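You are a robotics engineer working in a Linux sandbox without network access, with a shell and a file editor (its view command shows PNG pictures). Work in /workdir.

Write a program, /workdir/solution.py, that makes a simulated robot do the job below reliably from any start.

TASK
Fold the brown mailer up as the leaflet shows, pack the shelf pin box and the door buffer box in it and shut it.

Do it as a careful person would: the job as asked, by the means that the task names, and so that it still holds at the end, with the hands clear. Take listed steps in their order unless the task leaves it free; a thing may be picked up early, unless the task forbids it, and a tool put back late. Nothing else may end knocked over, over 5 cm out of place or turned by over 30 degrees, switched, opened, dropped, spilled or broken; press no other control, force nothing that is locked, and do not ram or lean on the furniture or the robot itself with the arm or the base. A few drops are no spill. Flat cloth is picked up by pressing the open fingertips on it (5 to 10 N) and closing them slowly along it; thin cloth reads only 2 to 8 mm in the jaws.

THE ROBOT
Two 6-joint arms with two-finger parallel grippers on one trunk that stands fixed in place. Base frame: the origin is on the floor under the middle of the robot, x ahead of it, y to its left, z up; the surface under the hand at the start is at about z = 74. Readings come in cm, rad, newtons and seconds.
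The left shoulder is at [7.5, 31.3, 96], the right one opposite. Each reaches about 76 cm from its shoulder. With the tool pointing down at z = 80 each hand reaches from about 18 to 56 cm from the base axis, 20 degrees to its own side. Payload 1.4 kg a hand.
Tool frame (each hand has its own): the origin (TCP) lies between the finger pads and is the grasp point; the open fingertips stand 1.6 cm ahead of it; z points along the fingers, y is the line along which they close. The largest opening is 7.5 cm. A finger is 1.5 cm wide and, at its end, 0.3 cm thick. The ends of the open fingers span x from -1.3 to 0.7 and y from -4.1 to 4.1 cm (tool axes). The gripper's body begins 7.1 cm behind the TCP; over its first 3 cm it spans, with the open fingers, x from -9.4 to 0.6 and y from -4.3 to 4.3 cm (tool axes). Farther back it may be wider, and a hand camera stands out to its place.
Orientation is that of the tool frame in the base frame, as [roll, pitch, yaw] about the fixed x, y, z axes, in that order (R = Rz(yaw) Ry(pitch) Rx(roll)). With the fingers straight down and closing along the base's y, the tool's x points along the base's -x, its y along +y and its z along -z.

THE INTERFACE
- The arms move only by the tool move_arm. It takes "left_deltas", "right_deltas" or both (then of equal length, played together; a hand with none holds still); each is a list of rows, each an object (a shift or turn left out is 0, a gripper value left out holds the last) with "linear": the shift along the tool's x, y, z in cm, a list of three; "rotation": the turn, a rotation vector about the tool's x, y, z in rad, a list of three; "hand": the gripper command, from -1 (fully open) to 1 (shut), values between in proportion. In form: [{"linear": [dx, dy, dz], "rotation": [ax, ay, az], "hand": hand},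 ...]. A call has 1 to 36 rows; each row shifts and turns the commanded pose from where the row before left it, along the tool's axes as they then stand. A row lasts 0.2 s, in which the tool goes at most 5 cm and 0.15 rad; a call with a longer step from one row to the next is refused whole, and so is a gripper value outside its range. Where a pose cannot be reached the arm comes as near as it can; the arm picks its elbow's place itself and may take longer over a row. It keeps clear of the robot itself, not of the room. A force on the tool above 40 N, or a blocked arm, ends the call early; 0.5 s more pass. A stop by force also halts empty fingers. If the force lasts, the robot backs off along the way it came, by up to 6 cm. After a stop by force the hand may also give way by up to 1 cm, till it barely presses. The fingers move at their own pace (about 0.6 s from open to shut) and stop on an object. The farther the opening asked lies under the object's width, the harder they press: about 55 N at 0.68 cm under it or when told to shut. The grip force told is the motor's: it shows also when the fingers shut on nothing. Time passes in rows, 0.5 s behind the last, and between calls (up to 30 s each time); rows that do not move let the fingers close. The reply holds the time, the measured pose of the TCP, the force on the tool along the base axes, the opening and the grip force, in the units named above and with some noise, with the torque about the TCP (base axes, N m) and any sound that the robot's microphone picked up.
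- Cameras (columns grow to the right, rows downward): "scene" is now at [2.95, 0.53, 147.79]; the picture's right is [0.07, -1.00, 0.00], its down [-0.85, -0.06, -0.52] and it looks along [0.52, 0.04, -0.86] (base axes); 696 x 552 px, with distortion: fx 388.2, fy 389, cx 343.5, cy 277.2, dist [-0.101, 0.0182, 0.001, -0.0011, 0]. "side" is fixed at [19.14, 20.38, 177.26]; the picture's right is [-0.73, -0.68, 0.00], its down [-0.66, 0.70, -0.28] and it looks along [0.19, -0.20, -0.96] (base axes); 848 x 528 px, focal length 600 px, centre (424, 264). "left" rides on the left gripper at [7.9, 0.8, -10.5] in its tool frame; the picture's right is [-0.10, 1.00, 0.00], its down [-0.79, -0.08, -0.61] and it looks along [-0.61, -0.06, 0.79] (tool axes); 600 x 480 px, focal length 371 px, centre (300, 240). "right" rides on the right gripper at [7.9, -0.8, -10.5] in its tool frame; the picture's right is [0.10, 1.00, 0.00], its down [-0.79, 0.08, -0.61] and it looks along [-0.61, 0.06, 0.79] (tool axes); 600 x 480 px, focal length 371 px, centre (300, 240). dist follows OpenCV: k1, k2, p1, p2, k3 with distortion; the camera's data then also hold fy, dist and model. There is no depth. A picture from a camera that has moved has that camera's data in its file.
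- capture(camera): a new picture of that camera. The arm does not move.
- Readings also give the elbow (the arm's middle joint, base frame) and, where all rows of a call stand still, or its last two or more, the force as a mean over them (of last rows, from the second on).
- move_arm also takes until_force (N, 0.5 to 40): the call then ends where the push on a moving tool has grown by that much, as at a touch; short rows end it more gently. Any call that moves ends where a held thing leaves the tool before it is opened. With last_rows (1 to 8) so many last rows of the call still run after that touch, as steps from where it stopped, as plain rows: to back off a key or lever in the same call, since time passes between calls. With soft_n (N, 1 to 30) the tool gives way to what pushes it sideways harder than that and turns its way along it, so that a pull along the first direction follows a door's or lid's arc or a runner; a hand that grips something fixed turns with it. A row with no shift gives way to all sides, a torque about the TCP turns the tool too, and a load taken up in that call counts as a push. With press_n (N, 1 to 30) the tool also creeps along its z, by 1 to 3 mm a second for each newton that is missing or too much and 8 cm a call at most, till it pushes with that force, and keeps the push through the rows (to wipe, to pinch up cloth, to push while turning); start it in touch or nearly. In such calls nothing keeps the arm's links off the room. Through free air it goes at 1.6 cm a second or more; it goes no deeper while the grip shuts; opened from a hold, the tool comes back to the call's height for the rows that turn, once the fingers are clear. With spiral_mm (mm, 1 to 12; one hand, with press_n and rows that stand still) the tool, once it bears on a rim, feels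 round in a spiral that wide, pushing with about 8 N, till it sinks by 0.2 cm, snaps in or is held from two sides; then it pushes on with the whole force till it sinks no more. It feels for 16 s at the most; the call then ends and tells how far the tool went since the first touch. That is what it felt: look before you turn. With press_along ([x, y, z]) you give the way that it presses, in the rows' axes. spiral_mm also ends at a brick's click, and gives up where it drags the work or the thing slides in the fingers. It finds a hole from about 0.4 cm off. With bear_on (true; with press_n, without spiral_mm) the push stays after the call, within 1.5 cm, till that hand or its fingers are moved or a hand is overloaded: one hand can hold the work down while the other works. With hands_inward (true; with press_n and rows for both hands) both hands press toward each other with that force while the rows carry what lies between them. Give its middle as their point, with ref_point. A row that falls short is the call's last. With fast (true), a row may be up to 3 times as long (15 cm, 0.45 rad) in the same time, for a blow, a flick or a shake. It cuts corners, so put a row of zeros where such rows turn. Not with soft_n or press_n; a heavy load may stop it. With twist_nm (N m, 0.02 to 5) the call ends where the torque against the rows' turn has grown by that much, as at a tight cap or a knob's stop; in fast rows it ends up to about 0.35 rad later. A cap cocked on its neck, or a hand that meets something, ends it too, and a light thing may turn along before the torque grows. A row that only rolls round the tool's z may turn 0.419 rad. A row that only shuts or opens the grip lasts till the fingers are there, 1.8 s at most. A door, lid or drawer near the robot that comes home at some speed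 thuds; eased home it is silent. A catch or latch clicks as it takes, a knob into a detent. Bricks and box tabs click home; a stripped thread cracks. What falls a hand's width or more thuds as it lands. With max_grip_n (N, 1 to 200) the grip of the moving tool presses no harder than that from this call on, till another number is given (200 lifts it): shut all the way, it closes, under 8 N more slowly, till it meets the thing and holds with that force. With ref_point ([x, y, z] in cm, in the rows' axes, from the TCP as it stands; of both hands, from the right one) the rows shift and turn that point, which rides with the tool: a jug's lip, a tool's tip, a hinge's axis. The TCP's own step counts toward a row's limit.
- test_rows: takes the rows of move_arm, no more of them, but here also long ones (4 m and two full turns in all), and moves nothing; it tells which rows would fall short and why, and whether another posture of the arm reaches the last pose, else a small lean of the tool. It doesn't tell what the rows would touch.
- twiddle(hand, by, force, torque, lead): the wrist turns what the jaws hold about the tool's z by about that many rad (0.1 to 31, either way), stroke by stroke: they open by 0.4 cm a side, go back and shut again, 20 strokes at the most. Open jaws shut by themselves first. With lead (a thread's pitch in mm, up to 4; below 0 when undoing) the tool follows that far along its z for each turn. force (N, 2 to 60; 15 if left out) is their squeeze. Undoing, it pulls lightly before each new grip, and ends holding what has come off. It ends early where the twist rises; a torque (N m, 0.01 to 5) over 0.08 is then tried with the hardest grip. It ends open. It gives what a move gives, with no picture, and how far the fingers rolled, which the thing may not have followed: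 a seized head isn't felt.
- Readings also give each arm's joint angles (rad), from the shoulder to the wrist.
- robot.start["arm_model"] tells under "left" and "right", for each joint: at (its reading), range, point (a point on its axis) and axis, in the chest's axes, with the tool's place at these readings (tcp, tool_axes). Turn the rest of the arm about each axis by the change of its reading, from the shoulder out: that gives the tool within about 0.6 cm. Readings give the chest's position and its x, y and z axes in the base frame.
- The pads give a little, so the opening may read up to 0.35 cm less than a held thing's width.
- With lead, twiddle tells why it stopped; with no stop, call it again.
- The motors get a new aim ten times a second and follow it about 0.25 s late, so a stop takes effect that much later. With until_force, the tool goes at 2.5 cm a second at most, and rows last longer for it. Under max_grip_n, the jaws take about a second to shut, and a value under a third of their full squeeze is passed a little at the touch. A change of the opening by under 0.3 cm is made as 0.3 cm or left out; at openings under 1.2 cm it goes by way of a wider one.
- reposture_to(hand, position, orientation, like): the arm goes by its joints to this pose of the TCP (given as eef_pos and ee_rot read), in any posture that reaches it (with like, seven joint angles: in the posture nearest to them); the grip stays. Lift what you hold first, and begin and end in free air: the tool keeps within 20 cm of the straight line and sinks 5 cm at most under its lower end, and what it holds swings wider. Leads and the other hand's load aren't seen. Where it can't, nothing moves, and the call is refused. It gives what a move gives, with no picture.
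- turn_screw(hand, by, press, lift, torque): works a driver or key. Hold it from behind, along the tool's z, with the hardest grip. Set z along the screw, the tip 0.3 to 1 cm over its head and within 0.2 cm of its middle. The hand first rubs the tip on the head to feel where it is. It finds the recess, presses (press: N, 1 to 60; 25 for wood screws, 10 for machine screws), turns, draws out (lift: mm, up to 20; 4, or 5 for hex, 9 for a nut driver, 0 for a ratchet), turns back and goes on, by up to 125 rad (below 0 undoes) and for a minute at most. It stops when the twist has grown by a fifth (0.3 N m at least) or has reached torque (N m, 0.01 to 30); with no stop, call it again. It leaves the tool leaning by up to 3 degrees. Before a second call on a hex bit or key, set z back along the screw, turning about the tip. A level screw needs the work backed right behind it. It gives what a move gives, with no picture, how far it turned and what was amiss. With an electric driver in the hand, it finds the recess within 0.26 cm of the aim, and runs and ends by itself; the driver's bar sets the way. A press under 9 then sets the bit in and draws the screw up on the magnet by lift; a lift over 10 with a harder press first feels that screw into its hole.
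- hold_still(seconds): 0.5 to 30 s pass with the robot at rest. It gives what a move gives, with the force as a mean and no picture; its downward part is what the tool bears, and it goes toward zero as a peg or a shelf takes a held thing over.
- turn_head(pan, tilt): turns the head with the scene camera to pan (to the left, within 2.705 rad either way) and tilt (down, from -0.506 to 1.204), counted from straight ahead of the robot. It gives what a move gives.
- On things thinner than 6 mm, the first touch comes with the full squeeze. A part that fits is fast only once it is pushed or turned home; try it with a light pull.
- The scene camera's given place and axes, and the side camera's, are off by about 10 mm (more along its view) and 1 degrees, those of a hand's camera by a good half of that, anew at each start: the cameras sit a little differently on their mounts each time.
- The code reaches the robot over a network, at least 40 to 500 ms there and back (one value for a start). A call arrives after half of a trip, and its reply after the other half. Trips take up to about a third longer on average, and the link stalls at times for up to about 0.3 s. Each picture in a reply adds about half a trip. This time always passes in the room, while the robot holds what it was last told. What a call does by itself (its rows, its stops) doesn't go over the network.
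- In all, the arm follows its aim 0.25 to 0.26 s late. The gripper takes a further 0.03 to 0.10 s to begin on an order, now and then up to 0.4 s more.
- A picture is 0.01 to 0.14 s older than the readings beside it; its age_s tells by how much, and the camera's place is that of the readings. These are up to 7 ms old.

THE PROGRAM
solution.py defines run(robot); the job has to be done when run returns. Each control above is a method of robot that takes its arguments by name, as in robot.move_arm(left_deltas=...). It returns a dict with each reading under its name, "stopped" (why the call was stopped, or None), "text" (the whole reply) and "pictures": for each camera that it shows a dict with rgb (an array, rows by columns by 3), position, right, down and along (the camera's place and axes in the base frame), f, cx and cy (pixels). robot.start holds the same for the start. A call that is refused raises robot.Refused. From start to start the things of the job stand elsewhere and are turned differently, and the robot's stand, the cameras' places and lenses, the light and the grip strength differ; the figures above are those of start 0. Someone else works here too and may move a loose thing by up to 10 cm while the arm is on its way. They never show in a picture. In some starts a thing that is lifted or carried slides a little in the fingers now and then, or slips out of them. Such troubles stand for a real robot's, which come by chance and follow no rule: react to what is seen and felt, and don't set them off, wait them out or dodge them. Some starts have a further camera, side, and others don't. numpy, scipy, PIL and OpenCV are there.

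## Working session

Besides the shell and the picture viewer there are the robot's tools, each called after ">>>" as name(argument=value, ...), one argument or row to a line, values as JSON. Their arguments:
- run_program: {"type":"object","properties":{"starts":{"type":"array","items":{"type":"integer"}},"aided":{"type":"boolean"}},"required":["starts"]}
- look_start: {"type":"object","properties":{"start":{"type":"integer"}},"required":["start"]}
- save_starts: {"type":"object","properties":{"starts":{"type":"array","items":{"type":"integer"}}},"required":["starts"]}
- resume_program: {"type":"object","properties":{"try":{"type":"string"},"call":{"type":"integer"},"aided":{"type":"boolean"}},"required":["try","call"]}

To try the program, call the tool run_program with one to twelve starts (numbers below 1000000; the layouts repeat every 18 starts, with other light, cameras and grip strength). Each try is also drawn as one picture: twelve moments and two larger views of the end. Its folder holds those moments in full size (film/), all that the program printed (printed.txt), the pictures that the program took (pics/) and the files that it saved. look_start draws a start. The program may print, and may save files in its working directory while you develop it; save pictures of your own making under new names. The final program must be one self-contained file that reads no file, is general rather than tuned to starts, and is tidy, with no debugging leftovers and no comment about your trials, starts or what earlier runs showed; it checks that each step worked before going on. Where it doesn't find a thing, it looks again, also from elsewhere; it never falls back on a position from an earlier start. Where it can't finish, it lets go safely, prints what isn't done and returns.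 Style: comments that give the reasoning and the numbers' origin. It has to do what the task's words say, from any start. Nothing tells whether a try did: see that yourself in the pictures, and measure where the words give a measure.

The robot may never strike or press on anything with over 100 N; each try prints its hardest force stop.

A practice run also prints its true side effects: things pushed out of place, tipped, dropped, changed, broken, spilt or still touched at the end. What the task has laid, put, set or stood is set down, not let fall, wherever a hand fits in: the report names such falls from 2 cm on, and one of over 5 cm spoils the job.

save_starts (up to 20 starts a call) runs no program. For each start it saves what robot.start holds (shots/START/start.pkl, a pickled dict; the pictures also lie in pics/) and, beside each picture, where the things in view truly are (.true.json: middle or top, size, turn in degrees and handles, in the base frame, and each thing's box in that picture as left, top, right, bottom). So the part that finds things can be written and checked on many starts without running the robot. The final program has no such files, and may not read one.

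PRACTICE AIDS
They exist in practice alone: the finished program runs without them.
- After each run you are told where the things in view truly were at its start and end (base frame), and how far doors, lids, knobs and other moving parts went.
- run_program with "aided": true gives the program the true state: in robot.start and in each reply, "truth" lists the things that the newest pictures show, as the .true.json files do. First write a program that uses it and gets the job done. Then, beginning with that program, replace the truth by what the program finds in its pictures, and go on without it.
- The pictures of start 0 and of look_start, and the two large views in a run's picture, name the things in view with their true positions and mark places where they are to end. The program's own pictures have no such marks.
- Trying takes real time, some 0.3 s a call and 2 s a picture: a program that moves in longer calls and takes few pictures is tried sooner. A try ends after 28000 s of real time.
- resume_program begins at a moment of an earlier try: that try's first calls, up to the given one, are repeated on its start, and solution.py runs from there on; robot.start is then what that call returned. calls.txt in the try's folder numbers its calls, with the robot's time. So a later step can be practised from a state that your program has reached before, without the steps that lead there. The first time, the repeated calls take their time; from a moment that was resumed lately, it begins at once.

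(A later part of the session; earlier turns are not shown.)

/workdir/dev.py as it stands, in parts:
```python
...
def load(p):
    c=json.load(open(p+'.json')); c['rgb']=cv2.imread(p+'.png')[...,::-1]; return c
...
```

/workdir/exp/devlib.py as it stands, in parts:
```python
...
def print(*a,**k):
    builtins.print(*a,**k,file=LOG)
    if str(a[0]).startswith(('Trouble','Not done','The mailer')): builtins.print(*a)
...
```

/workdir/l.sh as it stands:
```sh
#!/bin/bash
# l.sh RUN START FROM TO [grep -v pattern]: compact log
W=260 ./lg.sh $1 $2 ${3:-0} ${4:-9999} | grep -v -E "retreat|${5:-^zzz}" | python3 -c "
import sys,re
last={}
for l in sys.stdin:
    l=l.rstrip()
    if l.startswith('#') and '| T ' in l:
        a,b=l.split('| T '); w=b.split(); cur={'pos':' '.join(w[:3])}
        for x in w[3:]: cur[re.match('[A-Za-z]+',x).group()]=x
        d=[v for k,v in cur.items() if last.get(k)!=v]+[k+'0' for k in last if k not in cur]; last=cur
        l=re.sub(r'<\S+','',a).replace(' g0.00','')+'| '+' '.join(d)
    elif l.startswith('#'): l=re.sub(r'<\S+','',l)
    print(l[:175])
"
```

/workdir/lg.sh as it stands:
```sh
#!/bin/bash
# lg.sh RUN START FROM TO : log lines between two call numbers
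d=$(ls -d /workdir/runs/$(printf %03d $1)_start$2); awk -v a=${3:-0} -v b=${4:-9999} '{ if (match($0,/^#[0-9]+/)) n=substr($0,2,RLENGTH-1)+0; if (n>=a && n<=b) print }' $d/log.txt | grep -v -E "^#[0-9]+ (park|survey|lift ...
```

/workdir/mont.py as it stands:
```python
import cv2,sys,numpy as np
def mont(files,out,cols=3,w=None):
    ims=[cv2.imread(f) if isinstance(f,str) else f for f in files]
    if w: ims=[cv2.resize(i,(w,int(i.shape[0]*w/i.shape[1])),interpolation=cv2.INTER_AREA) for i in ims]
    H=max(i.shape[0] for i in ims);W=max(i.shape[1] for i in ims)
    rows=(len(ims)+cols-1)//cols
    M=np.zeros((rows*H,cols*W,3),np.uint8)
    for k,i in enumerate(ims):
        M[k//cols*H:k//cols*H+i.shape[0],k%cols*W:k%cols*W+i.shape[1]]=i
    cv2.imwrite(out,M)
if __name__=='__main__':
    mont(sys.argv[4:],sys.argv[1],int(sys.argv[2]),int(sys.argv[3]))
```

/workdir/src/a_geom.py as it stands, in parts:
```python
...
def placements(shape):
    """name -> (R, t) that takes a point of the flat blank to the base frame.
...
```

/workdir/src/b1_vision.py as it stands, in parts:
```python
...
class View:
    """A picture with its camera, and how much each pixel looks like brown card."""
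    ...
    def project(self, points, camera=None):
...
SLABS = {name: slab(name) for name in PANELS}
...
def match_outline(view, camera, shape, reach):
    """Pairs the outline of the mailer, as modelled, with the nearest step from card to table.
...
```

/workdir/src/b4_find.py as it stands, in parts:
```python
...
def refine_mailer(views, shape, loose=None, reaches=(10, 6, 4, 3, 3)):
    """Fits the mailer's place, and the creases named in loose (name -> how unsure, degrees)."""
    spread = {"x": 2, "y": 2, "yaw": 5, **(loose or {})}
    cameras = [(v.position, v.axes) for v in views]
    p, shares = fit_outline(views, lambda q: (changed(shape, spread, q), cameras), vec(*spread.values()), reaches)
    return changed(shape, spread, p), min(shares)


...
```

```bash
cd /workdir; for s in 2 3 5 7; do echo == $s; ./lg.sh 66 $s | grep -E "INSPECT|Trouble|END|TEXT" | cut -c1-170; done; ./l.sh 66 3 110 200 "park|lift_off|inspect" | cut -c1-170 | tail -42
```

```text
== 2
   TEXT 88 the left forearm leant on something, up to 4 N
  INSPECT front 87.0(86.5)
  INSPECT front 76.9(76.4) right back ear 84.8(83.3) right front ear 85.4(88.9)
  INSPECT front 75.3(76.2) left back ear 84.7(87.8) left front ear 85.7(93.8)
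   TEXT 194 heard: click, click
   TEXT 220 heard: click, click
   TEXT 341 the left forearm leant on something, up to 4 N
  INSPECT lid 53.8(52.6) tuck 55.9(55.0)
  INSPECT lid 70.7(70.1) tuck 96.6(102.1)
  INSPECT lid 88.7(91.1) tuck 90.0(88.4)
END [] #382 t1073 T 41.8 -0.5 -92 f90 b91 l91 t88 E90,90,90,90 L90,94,86 R90,90,89 W99,100 s[41.6, 2.9, 75.2]87 d[41.2, -4.8, 75.2]88
== 3
   TEXT 97 the left forearm leant on something, up to 5 N
  INSPECT front -44.6(84.6)
  INSPECT front -53.3(89.4)
Trouble while trying to fold up the front wall: the mailer's outline is not as expected
Trouble while trying to fold up the front wall: the mailer's outline is not as expected
END ['fold up the front wall', 'fold in the right ears', 'fold in the left ears', 'fold the right side over and click it home', 'fold the left side over and click it
== 5
  INSPECT front 86.7(85.8)
  INSPECT front 75.5(74.4) right back ear 84.7(83.0) right front ear 85.6(85.5)
  INSPECT front 74.2(73.7) left back ear 84.5(84.3) left front ear 85.7(89.0)
   TEXT 186 heard: click, click
   TEXT 214 heard: click, click
  INSPECT lid 52.5(51.3) tuck 55.9(54.0)
Trouble while trying to shut the lid: the left hand can't reach [50.9  2.  88.5]
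  INSPECT lid 52.4(51.2) tuck 55.6(54.0)
Trouble while trying to shut the lid: the left hand can't reach [50.9  1.9 88.5]
END ['shut the lid'] #369 t1008 T 41.5 1.0 -93 f90 b91 l51 t54 E90,90,90,90 L90,90,90 R90,90,90 W100,99 s[41.7, 5.6, 75.2]-93 d[41.1, -3.5, 75.2]86
== 7
  INSPECT front 89.6(87.8)
  INSPECT front 77.7(77.9) right back ear 84.9(84.9) right front ear 85.5(87.8)
  INSPECT front 75.2(75.7) left back ear 85.1(87.7) left front ear 85.4(93.9)
   TEXT 201 heard: click, click
   TEXT 229 heard: click, click
   TEXT 299 the right forearm leant on something, up to 5 N
  INSPECT lid 53.9(52.9) tuck 54.8(54.7)
  INSPECT lid 74.8(74.3) tuck 95.5(101.2)
  INSPECT lid 85.0(91.1) tuck 79.3(88.5)
END [] #391 t1126 T 42.7 0.9 -86 f89 b91 l91 t88 E90,90,90,90 L90,94,86 R90,90,89 W99,100 s[42.2, 4.9, 75.2]-86 d[42.9, -3.6, 75.2]-86
  INSPECT front -44.6(84.6)
  LOOK 41.7 1.2 -94 f-45 b74 l-41 E-10,-10,-10,-10 W0,18 | T 42.5 0.8 -94 f85 b73 l-39 W0,20
#125 pinch r 17.7,13.0,12.8 e0.3,-0.4,0.3 F-2,-6,1 g5.98 | 
#126 pinch r 12.8,13.8,11.7 e0.1,-0.4,0.5 F-0,0,1 g5.98 | 
#127 shut r 12.8,13.9,11.4 e0.1,-0.4,0.3 F0,0,0 g0.25 | 42.3 0.9 -95 f84 l-40 W0,17
#128 press l -6.0,-8.9,9.3 e0.0,-0.1,0.0 F1,2,0 | 
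#129 press l -6.1,-9.2,1.3 e-0.1,-0.4,-0.2 F-0,-2,4 | f88 b74 W0,16
#130 press l -6.1,-9.4,0.0 e-0.1,-0.6,-0.3 F1,-2,28 | f92
#131 crease_front_wall r 12.7,1.2,22.6 e-0.1,-0.2,0.4 F1,1,1 g0.25 | 42.5 0.7 -105 f106 b83 l-44 L2,1,0 W0,8 tilt38
#132 wait 5 | 
#133 crease_front_wall r 13.0,14.3,11.4 e0.3,0.1,0.2 F-1,-6,1 g0.25 | 43.2 1.0 -95 f85 b78 l-43 W0,18 L0 tilt0
#134 crease_front_wall r 16.8,11.6,13.2 e0.1,-0.1,0.1 F-1,1,-2 g3.94 | 43.2 0.9 -95 f84 b74
  LOOK 42.4 1.4 -94 f12 b75 l-44 E-10,-10,-10,-10 W0,18 | T 43.2 0.9 -95 f84 b74 l-43 W0,18
#138 press l -3.3,2.1,9.4 e0.2,-0.1,0.1 F-1,-5,-0 | 
#139 press l -3.4,2.0,1.4 e0.1,-0.2,-0.1 F0,-2,1 | 
#140 press l -3.0,1.5,0.2 e0.5,-0.7,-0.1 F-2,-2,29 | 
#141 sweep_front_wall r 3.8,-15.1,9.4 e-0.2,-0.1,0.2 F0,1,3 | 
#142 sweep_front_wall r 3.8,-13.9,0.5 e-0.2,-0.2,0.3 F2,-2,1 | 
#143 sweep r 3.5,-7.3,5.3 e-0.5,2.1,0.8 F-3,2,-2 l -3.1,1.5,0.1 e0.4,-0.7,-0.2 F-4,1,29 | f88
#144 sweep r 3.8,-13.7,0.6 e-0.2,-0.2,0.4 F3,-2,1 l -3.0,1.4,0.2 e0.5,-0.8,-0.1 F-1,-1,28 | f85
#146 sweep r 4.1,-1.6,3.7 e0.1,1.4,0.8 F4,-7,15 l -3.0,1.6,0.1 e0.5,-0.6,-0.2 F-3,1,31 | f147 E-26,-1,-26,-1
#147 wait 30 | f150 E-40,-1,-40,-1
#148 sweep r 4.0,-10.0,4.6 e-0.0,-0.0,0.4 F1,-1,0 l -3.2,1.4,0.1 e0.3,-0.8,-0.2 F-1,-2,29 | f90 E-21,-1,-21,-1
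#150 sweep_front_wall r 10.9,-10.1,13.4 e-0.1,-0.1,0.2 F-2,3,-1 | f89
  INSPECT front -53.3(89.4)
  LOOK 42.4 1.4 -94 f-53 b75 l-45 E-10,-10,-10,-10 W0,18 | T 43.2 0.9 -95 f89 b74 l-43 E-21,-1,-21,-1 W0,18
#158 pinch r 17.7,13.0,12.7 e0.2,-0.4,0.4 F0,-2,1 g5.99 | 
#159 pinch r 13.0,13.9,11.4 e0.2,-0.4,0.5 F-0,-3,1 g5.99 | 
#160 shut r 13.0,13.9,11.2 e0.2,-0.3,0.3 F1,2,0 g0.25 | 42.8 1.2 -96 b73 W0,16
#161 press l -5.9,-8.8,9.3 e0.1,0.0,-0.0 F1,0,2 | W0,17
#162 press l -5.8,-8.9,1.5 e0.2,-0.1,0.0 F-1,-0,3 | f91 L2,1,1 W0,16 tilt2
#163 press l -5.9,-9.2,0.0 e0.1,-0.4,-0.3 F-1,-2,27 | 42.8 1.1 -96 f96
#164 crease_front_wall r 12.8,1.4,22.5 e0.1,-0.1,0.4 F-1,5,-2 g0.22 | 42.4 0.9 -105 f116 b83 l-44 W0,8 tilt35
#165 wait 5 | 
#166 crease_front_wall r 13.0,14.5,11.5 e0.3,0.3,0.6 F-1,-5,1 g0.22 | 43.5 1.0 -96 f90 b76 E-20,-0,-21,-1 W0,17 tilt2 L0
#167 crease_front_wall r 16.9,11.6,13.0 e0.2,-0.1,0.1 F1,5,-2 g4.01 | 43.6 1.0 -95 f89 b74 W0,18 tilt0
Trouble while trying to fold up the front wall: the mailer's outline is not as expected
#178 wait 0.5 | 
STEP fold up the front wall #178 t513 T 43.6 1.0 -95 f89 b74 l-44 E-20,-0,-21,-1 W0,18 s[37.4, 40.2, 74.9]113 d[37.1, -40.2, 74.9]-121
Trouble while trying to fold up the front wall: the mailer's outline is not as expected
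#187 wait 0.5 | 
END ['fold up the front wall', 'fold in the right ears', 'fold in the left ears', 'fold the right side over and click it home', 'fold the left side over and click it home
```

```bash
cd /workdir && ./l.sh 66 2 85 89 | cut -c1-190; ./l.sh 66 3 95 98 | cut -c1-190;  ./l.sh 66 2 336 343 | cut -c1-190;  ./l.sh 66 7 295 301 | cut -c1-190; cat dev.py | head -40; grep -h "leant" runs/06*/log.txt | wc -l
```

```text
#85 press l -6.1,-8.9,9.2 e-0.1,-0.1,-0.1 F2,3,-1 | 42.3 -0.4 -97 b81 l-34 W0,33
#86 press l -5.9,-8.9,1.7 e0.1,-0.1,0.2 F1,1,2 | 
#87 press l -6.1,-9.0,0.3 e-0.1,-0.2,0.0 F-0,0,28 | 
   TEXT 88 the left forearm leant on something, up to 4 N
#88 crease_front_wall r 11.6,-3.2,20.5 e0.1,-0.2,-0.5 F-3,8,-2 g0.23 | 40.5 -0.6 -99 f38 b84 l-33 L2,-0,0 R2,-0,-0 W0,30 tilt38
#89 wait 5 | 
#95 press l -6.0,-8.8,1.5 e0.0,-0.0,0.0 F-1,-1,2 | 42.4 1.1 -94 b83 l-35 W0,31
#96 press l -6.2,-9.0,0.3 e-0.2,-0.2,0.0 F1,0,28 | 42.5 1.2 -93 f2 l-37 W0,33 tilt3
   TEXT 97 the left forearm leant on something, up to 5 N
#97 crease_front_wall r 11.4,-3.5,20.4 e0.1,-0.0,-0.2 F-3,9,-1 g0.25 | 40.7 0.6 -96 f36 b86 l-32 L2,0,0 R2,-0,0 W0,29 tilt37
#98 wait 5 | 40.7 0.6 -97
#336 pinch r 8.1,4.9,27.1 e-0.0,-0.5,-0.0 F-1,1,2 g5.97 | 42.4 -0.7 -95 f90 b90 E90,90,90,90 L90,94,86 R90,90,89 W99,100
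#337 pinch r 5.8,6.1,23.0 e-0.2,-0.5,0.2 F1,1,2 g5.97 | 
#338 shut r 5.8,5.7,22.9 e-0.2,-0.9,0.1 F4,-6,1 g0.23 | 42.5 -0.7 -95 t13
#340 crease_tuck r 6.1,1.7,21.0 e0.1,-0.1,0.2 F0,1,0 g0.23 | 42.4 -0.8 -96 l6 t59
   TEXT 341 the left forearm leant on something, up to 4 N
#341 let_go l -6.1,-6.9,4.0 e0.4,-0.2,-0.0 F-1,-2,0 g3.04 | 
#342 let_go l -11.1,-7.0,9.9 e0.3,-0.4,-0.4 F1,1,-4 g3.04 | 
#343 crease_tuck r 5.9,2.4,21.1 e-0.1,-0.2,0.1 F1,-2,1 g0.23 | 42.2 -0.4 -95 l2 t58
#295 hold_by_front r 6.4,-6.5,3.9 e-0.1,0.1,-0.1 F3,-3,14 g0.25 | 42.3 0.8 -91 f90 b90 l-42 E90,90,90,90 L90,94,85 R90,91,89 W0,19
#296 pinch l -16.9,10.8,15.1 e0.6,-0.2,-0.2 F1,-4,0 g5.50 | 
#297 pinch l -12.9,11.9,12.8 e0.4,-0.2,-0.1 F-1,-2,2 g5.50 | 
#298 shut l -12.5,11.4,13.3 e0.8,-0.6,0.5 F1,-4,1 g0.23 | 42.4 0.8 -91 f91 l-43 W28,19
   TEXT 299 the right forearm leant on something, up to 5 N
#301 crease_wing l -11.6,3.1,13.9 e-0.2,-0.3,-0.9 F2,3,-3 g0.25 | l3 W63,19
import pickle,json,glob,sys,os
for f in sorted(glob.glob('/workdir/src/[ab]*.py')): exec(compile(open(f).read(),f,'exec'))
np.set_printoptions(precision=2,suppress=True,linewidth=170)
def load(p):
    c=json.load(open(p+'.json')); c['rgb']=cv2.imread(p+'.png')[...,::-1]; return c
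def draw(v,cam,shape,k=1,reach=0):
    im=cv2.resize(np.clip(v.rgb[...,::-1],0,255).astype(np.uint8),None,fx=k,fy=k,interpolation=cv2.INTER_CUBIC)
    for n,(R,t) in placements(shape).items():
        P=SLABS[n][len(SLABS[n])//2:]@R.T+t
        if ((P-cam[0])@cam[1][:,2]).min()<1: continue
        cv2.polylines(im,[np.round(((v.project(P,cam)+.5)*k-.5)*16).astype(np.int32)],True,(0,0,255),1,cv2.LINE_AA,4)
    if reach:
        i,f,n,_=match_outline(v,cam,shape,reach)
        for q in f: cv2.circle(im,tuple(np.round((q+.5)*k-.5).astype(int)),1,(0,255,0),-1)
    return im
def grid(ims,cols,w):
    ims=[cv2.resize(i,(w,int(w*ims[0].shape[0]/ims[0].shape[1])),interpolation=cv2.INTER_AREA) for i in ims]
    while len(ims)%cols: ims.append(ims[0]*0)
    return np.vstack([np.hstack(ims[i:i+cols]) for i in range(0,len(ims),cols)])
4
```

```bash
cd /workdir && cat > ev.py <<'E'
"""offline access to the logged looks: from ev import *; L=looks(run,start); v=view(L[i])"""
import pickle,glob,numpy as np,cv2
src=''.join(open(f).read() for f in sorted(glob.glob('/workdir/src/*.py'))); exec(compile(src,'src','exec'),globals())
np.set_printoptions(precision=2,suppress=True,linewidth=170)
def looks(run,start): return pickle.load(open('/workdir/runs/%03d_start%d/looks.pkl'%(run,start),'rb'))
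def view(l):
    rgb=cv2.imdecode(l['png'],1); v=View(dict(rgb=rgb,position=[0,0,0],right=[1,0,0],down=[0,1,0],along=[0,0,1],f=1,cx=0,cy=0))
    vars(v).update(l['view']); v.hidden=np.unpackbits(l['hidden'])[:rgb.shape[0]*rgb.shape[1]].reshape(rgb.shape[:2]); return v
def truth(l): return {k:v['now'] for k,v in l['truth'].items() if 'now' in v}
def draw(v,shape):
    im=v.rgb[...,::-1].astype(np.uint8).copy(); im[v.hidden>0]=im[v.hidden>0]*.6+(60,0,60)
    for name,(rot,shift) in placements(shape).items():
        cv2.polylines(im,[np.round(v.project(SLABS[name][:len(SLABS[name])//2]@rot.T+shift)).astype(np.int32)],True,(0,255,0),1)
    return im
E
python3 - <<'E'
from ev import *
from mont import mont
ims=[]
for run,s in ((66,3),(66,2)):
  for l in [l for l in looks(run,s) if 'inspect' in l['who'] and 'front' in l['who'] or 'inspect<_insp' in l['who']][:1]:
    v=view(l); print(l['n'],l['who'],truth(l)['front'])
    for g in (86,70,45,25,5):
        sh,share=refine_mailer([v],{**l['shape'],'front':g},{'front':12},(40,24,12,6,4)); m=match_outline(v,(v.position,v.axes),sh,4)
        print(g,'%.1f %.2f'%(sh['front'],share),len(m[0]),m[3],'%.1f %.1f %.1f'%tuple(sh[k]-l['shape'][k] for k in('x','y','yaw')))
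        if g in(86,): ims.append(draw(v,sh))
mont(ims,'v/a.png',2,600)
E
```

```text
122 inspect<_inspected 84.6
86 86.4 0.42 117 238 0.1 -0.1 0.3
70 85.8 0.42 118 235 0.2 -0.1 0.4
45 45.0 0.29 81 231 -0.1 0.3 -0.3
25 25.1 0.26 75 251 0.1 0.0 0.1
5 -45.4 0.46 116 198 0.2 -0.1 0.6
121 inspect<_inspected 86.5
86 87.0 0.51 165 257 0.3 0.1 0.5
70 86.9 0.51 166 257 0.3 0.1 0.5
45 86.6 0.51 163 257 0.3 0.1 0.5
25 25.3 0.29 97 261 0.2 0.5 -0.1
5 4.5 0.33 95 230 0.2 0.5 -0.1
```

View /workdir/v/a.png

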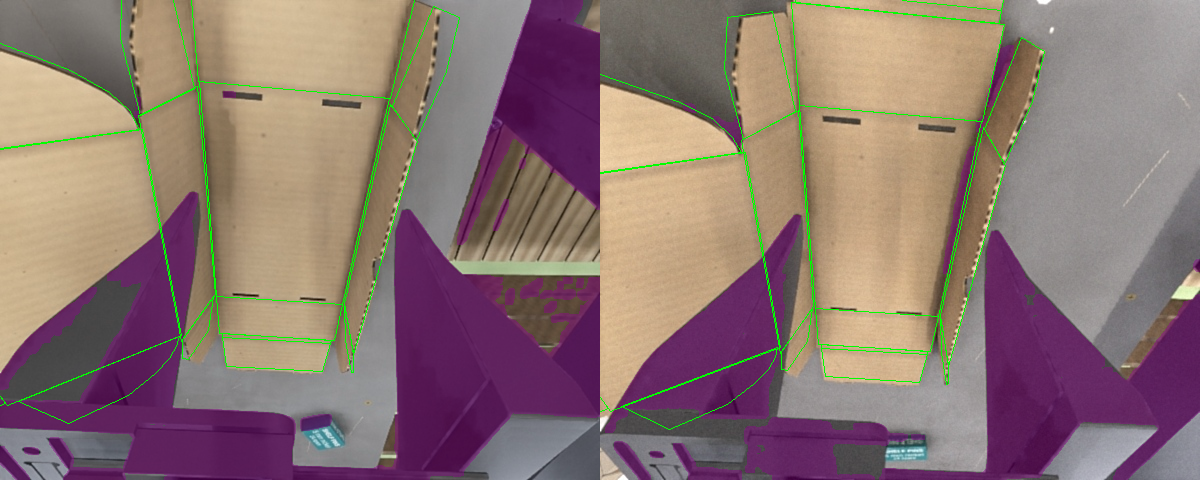

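```bash
cd /workdir && wc -l src/*.py && cat src/c1_job.py
```

```text
  111 src/a_geom.py
  141 src/b1_vision.py
   67 src/b2_arm.py
  211 src/b3_rig.py
  116 src/b4_find.py
   63 src/b5_things.py
  158 src/c1_job.py
  172 src/c2_place.py
  213 src/c3_walls.py
  205 src/c4_sides.py
   56 src/c5_pack.py
  137 src/c6_lid.py
   37 src/d_run.py
 1687 total


# ---------------------------------------------------------------- the job's state, and moves that many steps use

ALONG_X, ALONG_Y = vec(1, 0, 0), vec(0, 1, 0)
OTHER = {"left": "right", "right": "left"}
PARKED = {hand: Pose((22, -46 * SIGN[hand], 99), DOWN, OPEN) for hand in HANDS}     # out of the head's view
FINGER = 0.3        # thickness at the end
FULL_GRIP = 200     # lifts the limit on the grip


def leaning(hand, outward, forward=0):
    """The fingers' direction when the hand leans to its own side, and points forward from below it."""
    return vec(-SIGN[hand] * sin(outward), cos(outward) * sin(forward), -cos(outward) * cos(forward))


def best_fit(fits):
    """Of (shape, share) pairs. The first is the one expected, and wins where the outline hardly tells them apart."""
    return max(fits, key=lambda fit: fit[1] + 0.04 * (fit is fits[0]))


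class Job:
    """The robot and the mailer as last seen. Points and directions are in the mailer frame."""

    def __init__(self, rig):
        self.rig = rig
        self.shape = {}
        self.far_limit = None       # the x that the flat blank must keep short of
        self.hand_for = {}          # item -> hand

    def pose(self, tip, fingers, camera, gap=0.0, push=(0, 0, 0), twist=(0, 0, 0), panel="base", **creases):
        """A hand's pose, given on a panel; creases are angles that differ from those seen."""
        rot, shift = placements({**self.shape, **creases})[panel]
        return Pose(rot @ tip + shift, rot @ axes(vec(*fingers), vec(*camera)), gap, rot @ push, rot @ twist)

    def frame(self, panel, **creases):
        """(R, t) that takes a point of the flat blank to the mailer frame."""
        rot, shift = placements({**self.shape, **creases, "x": 0, "y": 0, "yaw": 0})[panel]
        return rot, shift - TABLE * UP

    def shifted(self, pose, *by):
        return pose.shifted(turn(UP, self.shape["yaw"]) @ by)

    def local(self, point):
        rot, shift = placements(self.shape)["base"]
        return rot.T @ (point - shift)

    def tip(self, hand):
        return self.local(self.rig.pose(hand).tip)

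    def park(self):
        away = {hand: pose for hand, pose in PARKED.items() if self.rig.goal[hand].rows_to(pose, 1) > 1}
        if away:
            self.rig.travel(**away)

    def look(self, guesses=({},), **loose):
        """Parks, and finds the mailer again. Returns the picture.

        guesses are the ways that it may stand folded, and loose tells how unsure a crease is."""
        self.park()
        for within, spin, pan in ((4, 12, 0), (16, 48, 0), (25, 180, 0.25), (25, 180, -0.25)):
            if pan:
                self.rig.turn_head(pan)
            view = self.rig.look("scene")
            if pan:
                self.rig.turn_head(0)
            yaws = self.shape["yaw"] + np.arange(-spin, spin + 1, 4)
            fits = [refine_mailer([view], search_mailer(view, {**self.shape, **guess}, yaws, within), loose) for guess in guesses]
            shape, share = best_fit(fits)
            if share > 0.55:
                self.shape = shape
                return view
        raise Trouble("the mailer's outline is not as expected")

    def inspect(self, hand, x, z, guesses):
        """Measures creases that the head can't see by the mailer's outline in the picture of a hand beside it."""
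        self.rig.travel(**{OTHER[hand]: PARKED[OTHER[hand]]})
        self.rig.travel(**{hand: self.pose((SIGN[hand] * x, 0, z), -UP, SIGN[hand] * ALONG_X, OPEN)})
        view, loose = self.rig.look(hand), dict.fromkeys(guesses[0], 12)
        fits = [refine_mailer([view], {**self.shape, **guess}, loose, (40, 24, 12, 6, 4)) for guess in guesses]
        shape, _ = best_fit(fits)
        self.shape.update({crease: shape[crease] for crease in loose})

    def press(self, poses, force):
        """Sets fingertips down from above. Returns how much higher than thought each met something."""
        self.rig.travel(**{hand: pose.shifted(9 * UP) for hand, pose in poses.items()})
        self.rig.move_together({hand: [pose.shifted(1.2 * UP)] for hand, pose in poses.items()})
        self.rig.move_together({hand: [pose, pose.but(push=-force * UP)] for hand, pose in poses.items()}, step=0.4)
        return {hand: self.rig.pose(hand).tip[2] - pose.tip[2] for hand, pose in poses.items()}

    def lift_off(self, *hands):
        eased = {hand: self.rig.goal[hand].eased() for hand in hands}
        self.rig.move_together({hand: [pose, pose.shifted(UP), pose.shifted(9 * UP)] for hand, pose in eased.items()})

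    def shut_on_card(self, hand, pose, force):
        self.rig.shut(hand, pose.but(gap=0), force)
        self.still_holds(hand)

    def still_holds(self, hand):
        """The jaws read about 0.22 cm on card, and 0 on nothing."""
        if self.rig.opening(hand) < 0.1:
            raise Trouble(f"there is no card between the {hand} hand's fingers")

    def pinch(self, hand, pose, force, back=7):
        """Comes in along the open fingers and takes a panel by its faces."""
        self.rig.travel(**{hand: pose.back(back)})
        self.rig.move(hand, pose, step=1.5)
        self.shut_on_card(hand, pose, force)

    def let_go(self, hand, gap=3, back=8):
        """Opens the jaws a little and draws them off along the fingers."""
        free = self.rig.goal[hand].eased()
        self.rig.move(hand, free, *[free.but(gap=gap)] * 4)
        self.rig.move(hand, free.but(gap=gap).back(back), max_grip_n=FULL_GRIP)

    def retreat(self):
        """After trouble: both hands give up what they hold or press on, and draw back."""
        for hand in HANDS:
            if self.rig.goal[hand].rows_to(PARKED[hand], 1) > 1:
                self.rig.goal[hand] = pose = self.rig.pose(hand)
                for move in (lambda: self.let_go(hand, min(pose.gap + 2.5, OPEN), 6),
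                             lambda: self.rig.move(hand, self.rig.goal[hand].shifted(5 * UP)),
                             lambda: self.rig.travel(**{hand: PARKED[hand]})):
                    with suppress(Trouble):
                        move()


def survey(job):
    """Finds the blank and the leaflet, and calibrates arms and cameras on the blank."""
    rig = job.rig
    job.park()
    for pan in (0, 0.25, -0.25):
        rig.turn_head(pan)
        scene = rig.look("scene")
        shape = search_mailer(scene, {"x": 42, "y": 0, "yaw": 0}, np.arange(-180, 180, 5), 45)
        shape, share = refine_mailer([scene], shape)
        if share > 0.5:
            break
    else:
        raise Trouble("the flat blank is not in sight")
    rig.turn_head(0)
    rot, shift = placements(shape)["base"]
    views = {hand: [] for hand in HANDS}
    for hand in HANDS:
        for pose in viewing_poses(rig, hand, shift + 4 * rot[:, 1]):
            rig.travel(**{hand: pose})
            views[hand].append(rig.look(hand))
        job.park()
    scene = rig.look("scene")
    again, share = refine_mailer([scene], shape)
    if share < 0.5 or np.abs(mailer_edges(again) - mailer_edges(shape)).max() > 1:
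        raise Trouble("the blank moved while it was being looked at")
    job.shape, shares = calibrate(rig, scene, views, again)
    if np.median(shares) < 0.4:
        raise Trouble("the cameras don't agree on the blank")
    # Without sight of the leaflet, only the room that the blank takes up now is known to be free.
    leaflet, reach = find_leaflet(job.look()), mailer_edges(job.shape)[..., 0].max()
    job.far_limit = reach if leaflet is None else max(leaflet - 1.5, reach)
```

```bash
cd /workdir && cat src/c6_lid.py src/d_run.py
```

```text
# ---------------------------------------------------------------- the lid

def crease_wing(job, hand):
    """Twists a wing up, then squeezes it flat on the lid, so that it stays at about a right angle."""
    rig, s, wing = job.rig, SIGN[hand], f"{hand} wing"

    def fingers(lid):
        slant = np.interp(lid, [-45, -10, 20], [12, 27, 38])
        return -s * cos(slant), -sin(slant), 0

    def at(lid, angle, gap=0):
        return job.pose((s * 13.3, 21.3, CARD / 2), fingers(lid), -ALONG_Y, gap, panel=wing, lid=lid, **{wing: angle})

    def astride(x, front, rear):
        return job.pose((s * (WING_X + x), 21.0, (front + rear) / 2), fingers(0), -ALONG_Y, front - rear, panel="lid", lid=0)

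    put_mailer(job, box_x(job), 3, [{}, {"lid": 0, wing: 55}], lid=8)
    hold_by_front(job, OTHER[hand])
    lid, angle = job.shape["lid"], job.shape.get(wing, 0)
    job.pinch(hand, at(lid, angle, 5.5).but(rot=at(lid, max(angle, 30)).rot), 25, 5)
    # A lid that still leans back has to be bent past upright, to stand upright afterward.
    farthest = 24 if lid < -15 else 10
    rig.move(hand, *[at(*a) for a in (((lid + farthest) / 2, 30), (farthest, 35), (10, 60), (0, 90), (-8, 118), (0, 88), (0, 62))], step=1)
    job.let_go(hand, 3.5)
    job.shape.update({"lid": 0, wing: 58})
    # The front finger meets the wing well out from its crease; nearer in, it would drag the lid forward and slide off.
    rig.move(hand, astride(8, 3.2, -3.6))
    rig.move(hand, astride(4, 3.2, -3.6), astride(-0.7, 3.4, -3.0), step=0.7)
    rig.move(hand, astride(-1.5, 3.0, -0.2), astride(-3, 2.2, -0.2), step=0.5)
    if rig.shut(hand, astride(-3, 0.4, 0.4), 30) < 1.4 * CARD:
        raise Trouble(f"the {wing} is not folded flat between the fingers")
    rig.wait(1)
    rig.move(hand, astride(-3, 2.4, -0.6), astride(0, 3, -1), astride(7, 3, -1), max_grip_n=FULL_GRIP)
    job.shape[wing] = 98
    job.let_go(OTHER[hand])


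def crease_tuck(job):
    """Bends the tuck only as far as it must go to get in, as its spring is what keeps the lid shut."""
    rig = job.rig

    def at(lid, tuck, gap=0):
        return job.pose((6, 29.3, CARD / 2), (-sin(25), -cos(25), 0), ALONG_X, gap, panel="tuck", lid=lid, tuck=tuck)

    put_mailer(job, box_x(job), 3, [{"tuck": tuck} for tuck in (0, 30, 55)], lid=8)
    hold_by_front(job, "left")
    lid, tuck = job.shape["lid"], job.shape["tuck"]
    job.pinch("right", at(lid, tuck, 6).but(rot=at(max(lid, 15 - tuck), tuck).rot), 30, 5)
    rig.move("right", *[at(*a) for a in ((12, tuck), (5, max(tuck, 30)), (-25, 75), (-50, 115), (-20, 85), (8, 56))], step=1)
    job.still_holds("right")
    job.let_go("left")
    # The lid is left upright, ready to be pressed down.
    rig.move("right", at(25, 45), at(5, 56), step=1)
    job.let_go("right", 3.5, 5)
    job.shape.update(lid=2, tuck=55)


def lower_lid(job):
    """Bears down on the corner between lid and tuck. Pushed from behind, the light box would slide."""
    rig, half = job.rig, 1.7

    def at(lid):
        rot, shift = job.frame("lid", lid=lid)
        corner = rot @ vec(0, TUCK_Y, 0) + shift
        # One finger rests on the tuck at first, the other on the lid later on.
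        forward = np.interp(lid, [0, 50], [18, 0])
        slope = min(64 + lid - 90 - forward, 90 - lid + forward)
        return job.pose(corner - half * np.tan(np.radians(slope)) * UP, leaning("right", 20, forward), ALONG_X, 2 * half)

    first = max(job.shape["lid"], 5)
    rig.travel(right=at(first).shifted(4 * UP))
    rig.move("right", at(first), step=0.6)
    rig.move("right", *[at(lid) for lid in (10, 20, 30, 40, 50, 60, 70, 78, 85) if lid > first], step=0.5)
    rig.wait(20)
    rig.move("right", *[at(lid) for lid in (78, 70, 60, 50)], at(50).shifted(4 * UP), step=0.7)
    job.shape["lid"] = 52


def tuck_in(job):
    """One hand backs the box, and one fingertip of the other steers the tuck inside the front wall.

    The tip has to push toward the lid's hinge, and holds by friction only once the lid is down to 65
    degrees. From there it lets the lid rise again while it bends the tuck, whose edge would else meet the wall."""
    rig, depth, forward, gap = job.rig, 3.3, 18, 6

    def at(lid, tuck, loaded=True):
        rot, shift = job.frame("tuck", lid=lid, tuck=tuck)
        tip = rot @ vec(0, TUCK_Y + depth, 0) + shift
        # A crease that has been bent before is elastic, with 0.5 N cm a degree, and rubs with 5 N cm.
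        moments = vec(0.5 * (lid - 52), min(5 + 0.5 * (tuck - 55), YIELD["tuck"])) * loaded
        levers = np.array([tip - vec(0, HALF_Y, WALL), depth * rot[:, 1]])
        push = np.linalg.solve(levers[:, :0:-1] * [-1, 1], moments)
        across = vec(0, cos(forward), sin(forward))
        return job.pose(tip + across * gap / 2, leaning("right", 28, forward), ALONG_X, gap, (0, *push))

    stop = job.pose((1, HALF_Y + 0.5, 4.5), leaning("left", 45, -12), -ALONG_X)
    rig.travel(right=at(45, 55, False).shifted(3 * UP))
    rig.move("right", *[at(lid, 55, False) for lid in (45, 55, 64)], step=0.6)
    rig.travel(left=job.shifted(stop, -3, 1.2, 10))
    rig.move("left", job.shifted(stop, 0, 1.2, 0), stop, step=1.2)
    way = [at(*a) for a in ((64, 62), (63, 72), (57, 85), (52, 100), (52, 116), (61, 117), (69, 109))]
    rig.move_together({"right": way, "left": [stop.but(push=-pose.push * [1, 1, 0]) for pose in way]}, step=0.3)
    free = job.shifted(at(69, 102, False), 0, -1.2, 0.3)
    rig.move_together({"right": [free], "left": [job.shifted(stop, 0, 0.7, 0)]}, step=0.5)
    job.lift_off(*HANDS)
    job.shape.update(lid=73, tuck=102)


def inspect_lid(job):
    job.look()
    likely = (job.shape["lid"], job.shape["tuck"]), (0, 55), (25, 55), (52, 55), (72, 102), (90, 90)
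    job.inspect("right", 17, 20, [{"lid": lid, "tuck": tuck} for lid, tuck in likely])
    return job.shape["lid"]


def shut_lid(job):
    """A lid whose tuck is outside springs back to about 52 degrees; with the tuck inside it stays where it was put."""
    if job.shape["lid"] < 40:
        put_mailer(job, box_x(job), 3, lid=8)
        lower_lid(job)
    if inspect_lid(job) < 40:
        raise Trouble("the lid stands up again")
    if job.shape["lid"] < 64:
        tuck_in(job)
        if inspect_lid(job) < 64:
            raise Trouble("the tuck didn't get inside the front wall")
    tip = job.pose((0, -4.5, WALL + 2 * CARD), leaning("right", 20), ALONG_X)
    job.rig.travel(right=tip.shifted(8 * UP))
    job.rig.move("right", tip, tip.but(push=-8 * UP), step=0.4)
    job.lift_off("right")
    job.shape.update(lid=90, tuck=90)
    job.rig.wait(5)
    if inspect_lid(job) < 84:
        raise Trouble("the lid doesn't stay down")
    job.park()


# ---------------------------------------------------------------- the job

STEPS = [
    ("find the blank", survey),
    ("move the two small boxes out of the way", make_room),
    ("fold up the back wall", fold_back_wall),
    ("fold up the front wall", fold_front_wall),
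    *[(f"fold in the {hand} ears", partial(fold_ears, hand=hand)) for hand in HANDS[::-1]],
    *[(f"fold the {hand} side over and click it home", partial(fold_side, hand=hand)) for hand in HANDS[::-1]],
    ("seat the tabs", seat_tabs),
    *[(f"pack the {name}", partial(pack, name=name)) for name in ITEMS],
    *[(f"fold in the lid's {hand} wing", partial(crease_wing, hand=hand)) for hand in HANDS],
    ("fold in the lid's tuck", crease_tuck),
    ("shut the lid", shut_lid),
]


def work(job, steps, tries=4):
    """Does the steps in order, each again if it ran into trouble. Returns those that are left undone."""
    for number, (what, step) in enumerate(steps):
        for _ in range(tries):
            try:
                step(job)
                break
            except (Trouble, job.rig.robot.Refused) as trouble:
                print(f"Trouble while trying to {what}: {trouble}")
                job.retreat()
        else:
            return [what for what, _ in steps[number:]]
    return []


def run(robot):
    undone = work(Job(Rig(robot)), STEPS)
    print("Not done: " + "; ".join(undone) if undone else "The mailer is folded, packed and shut.")
```

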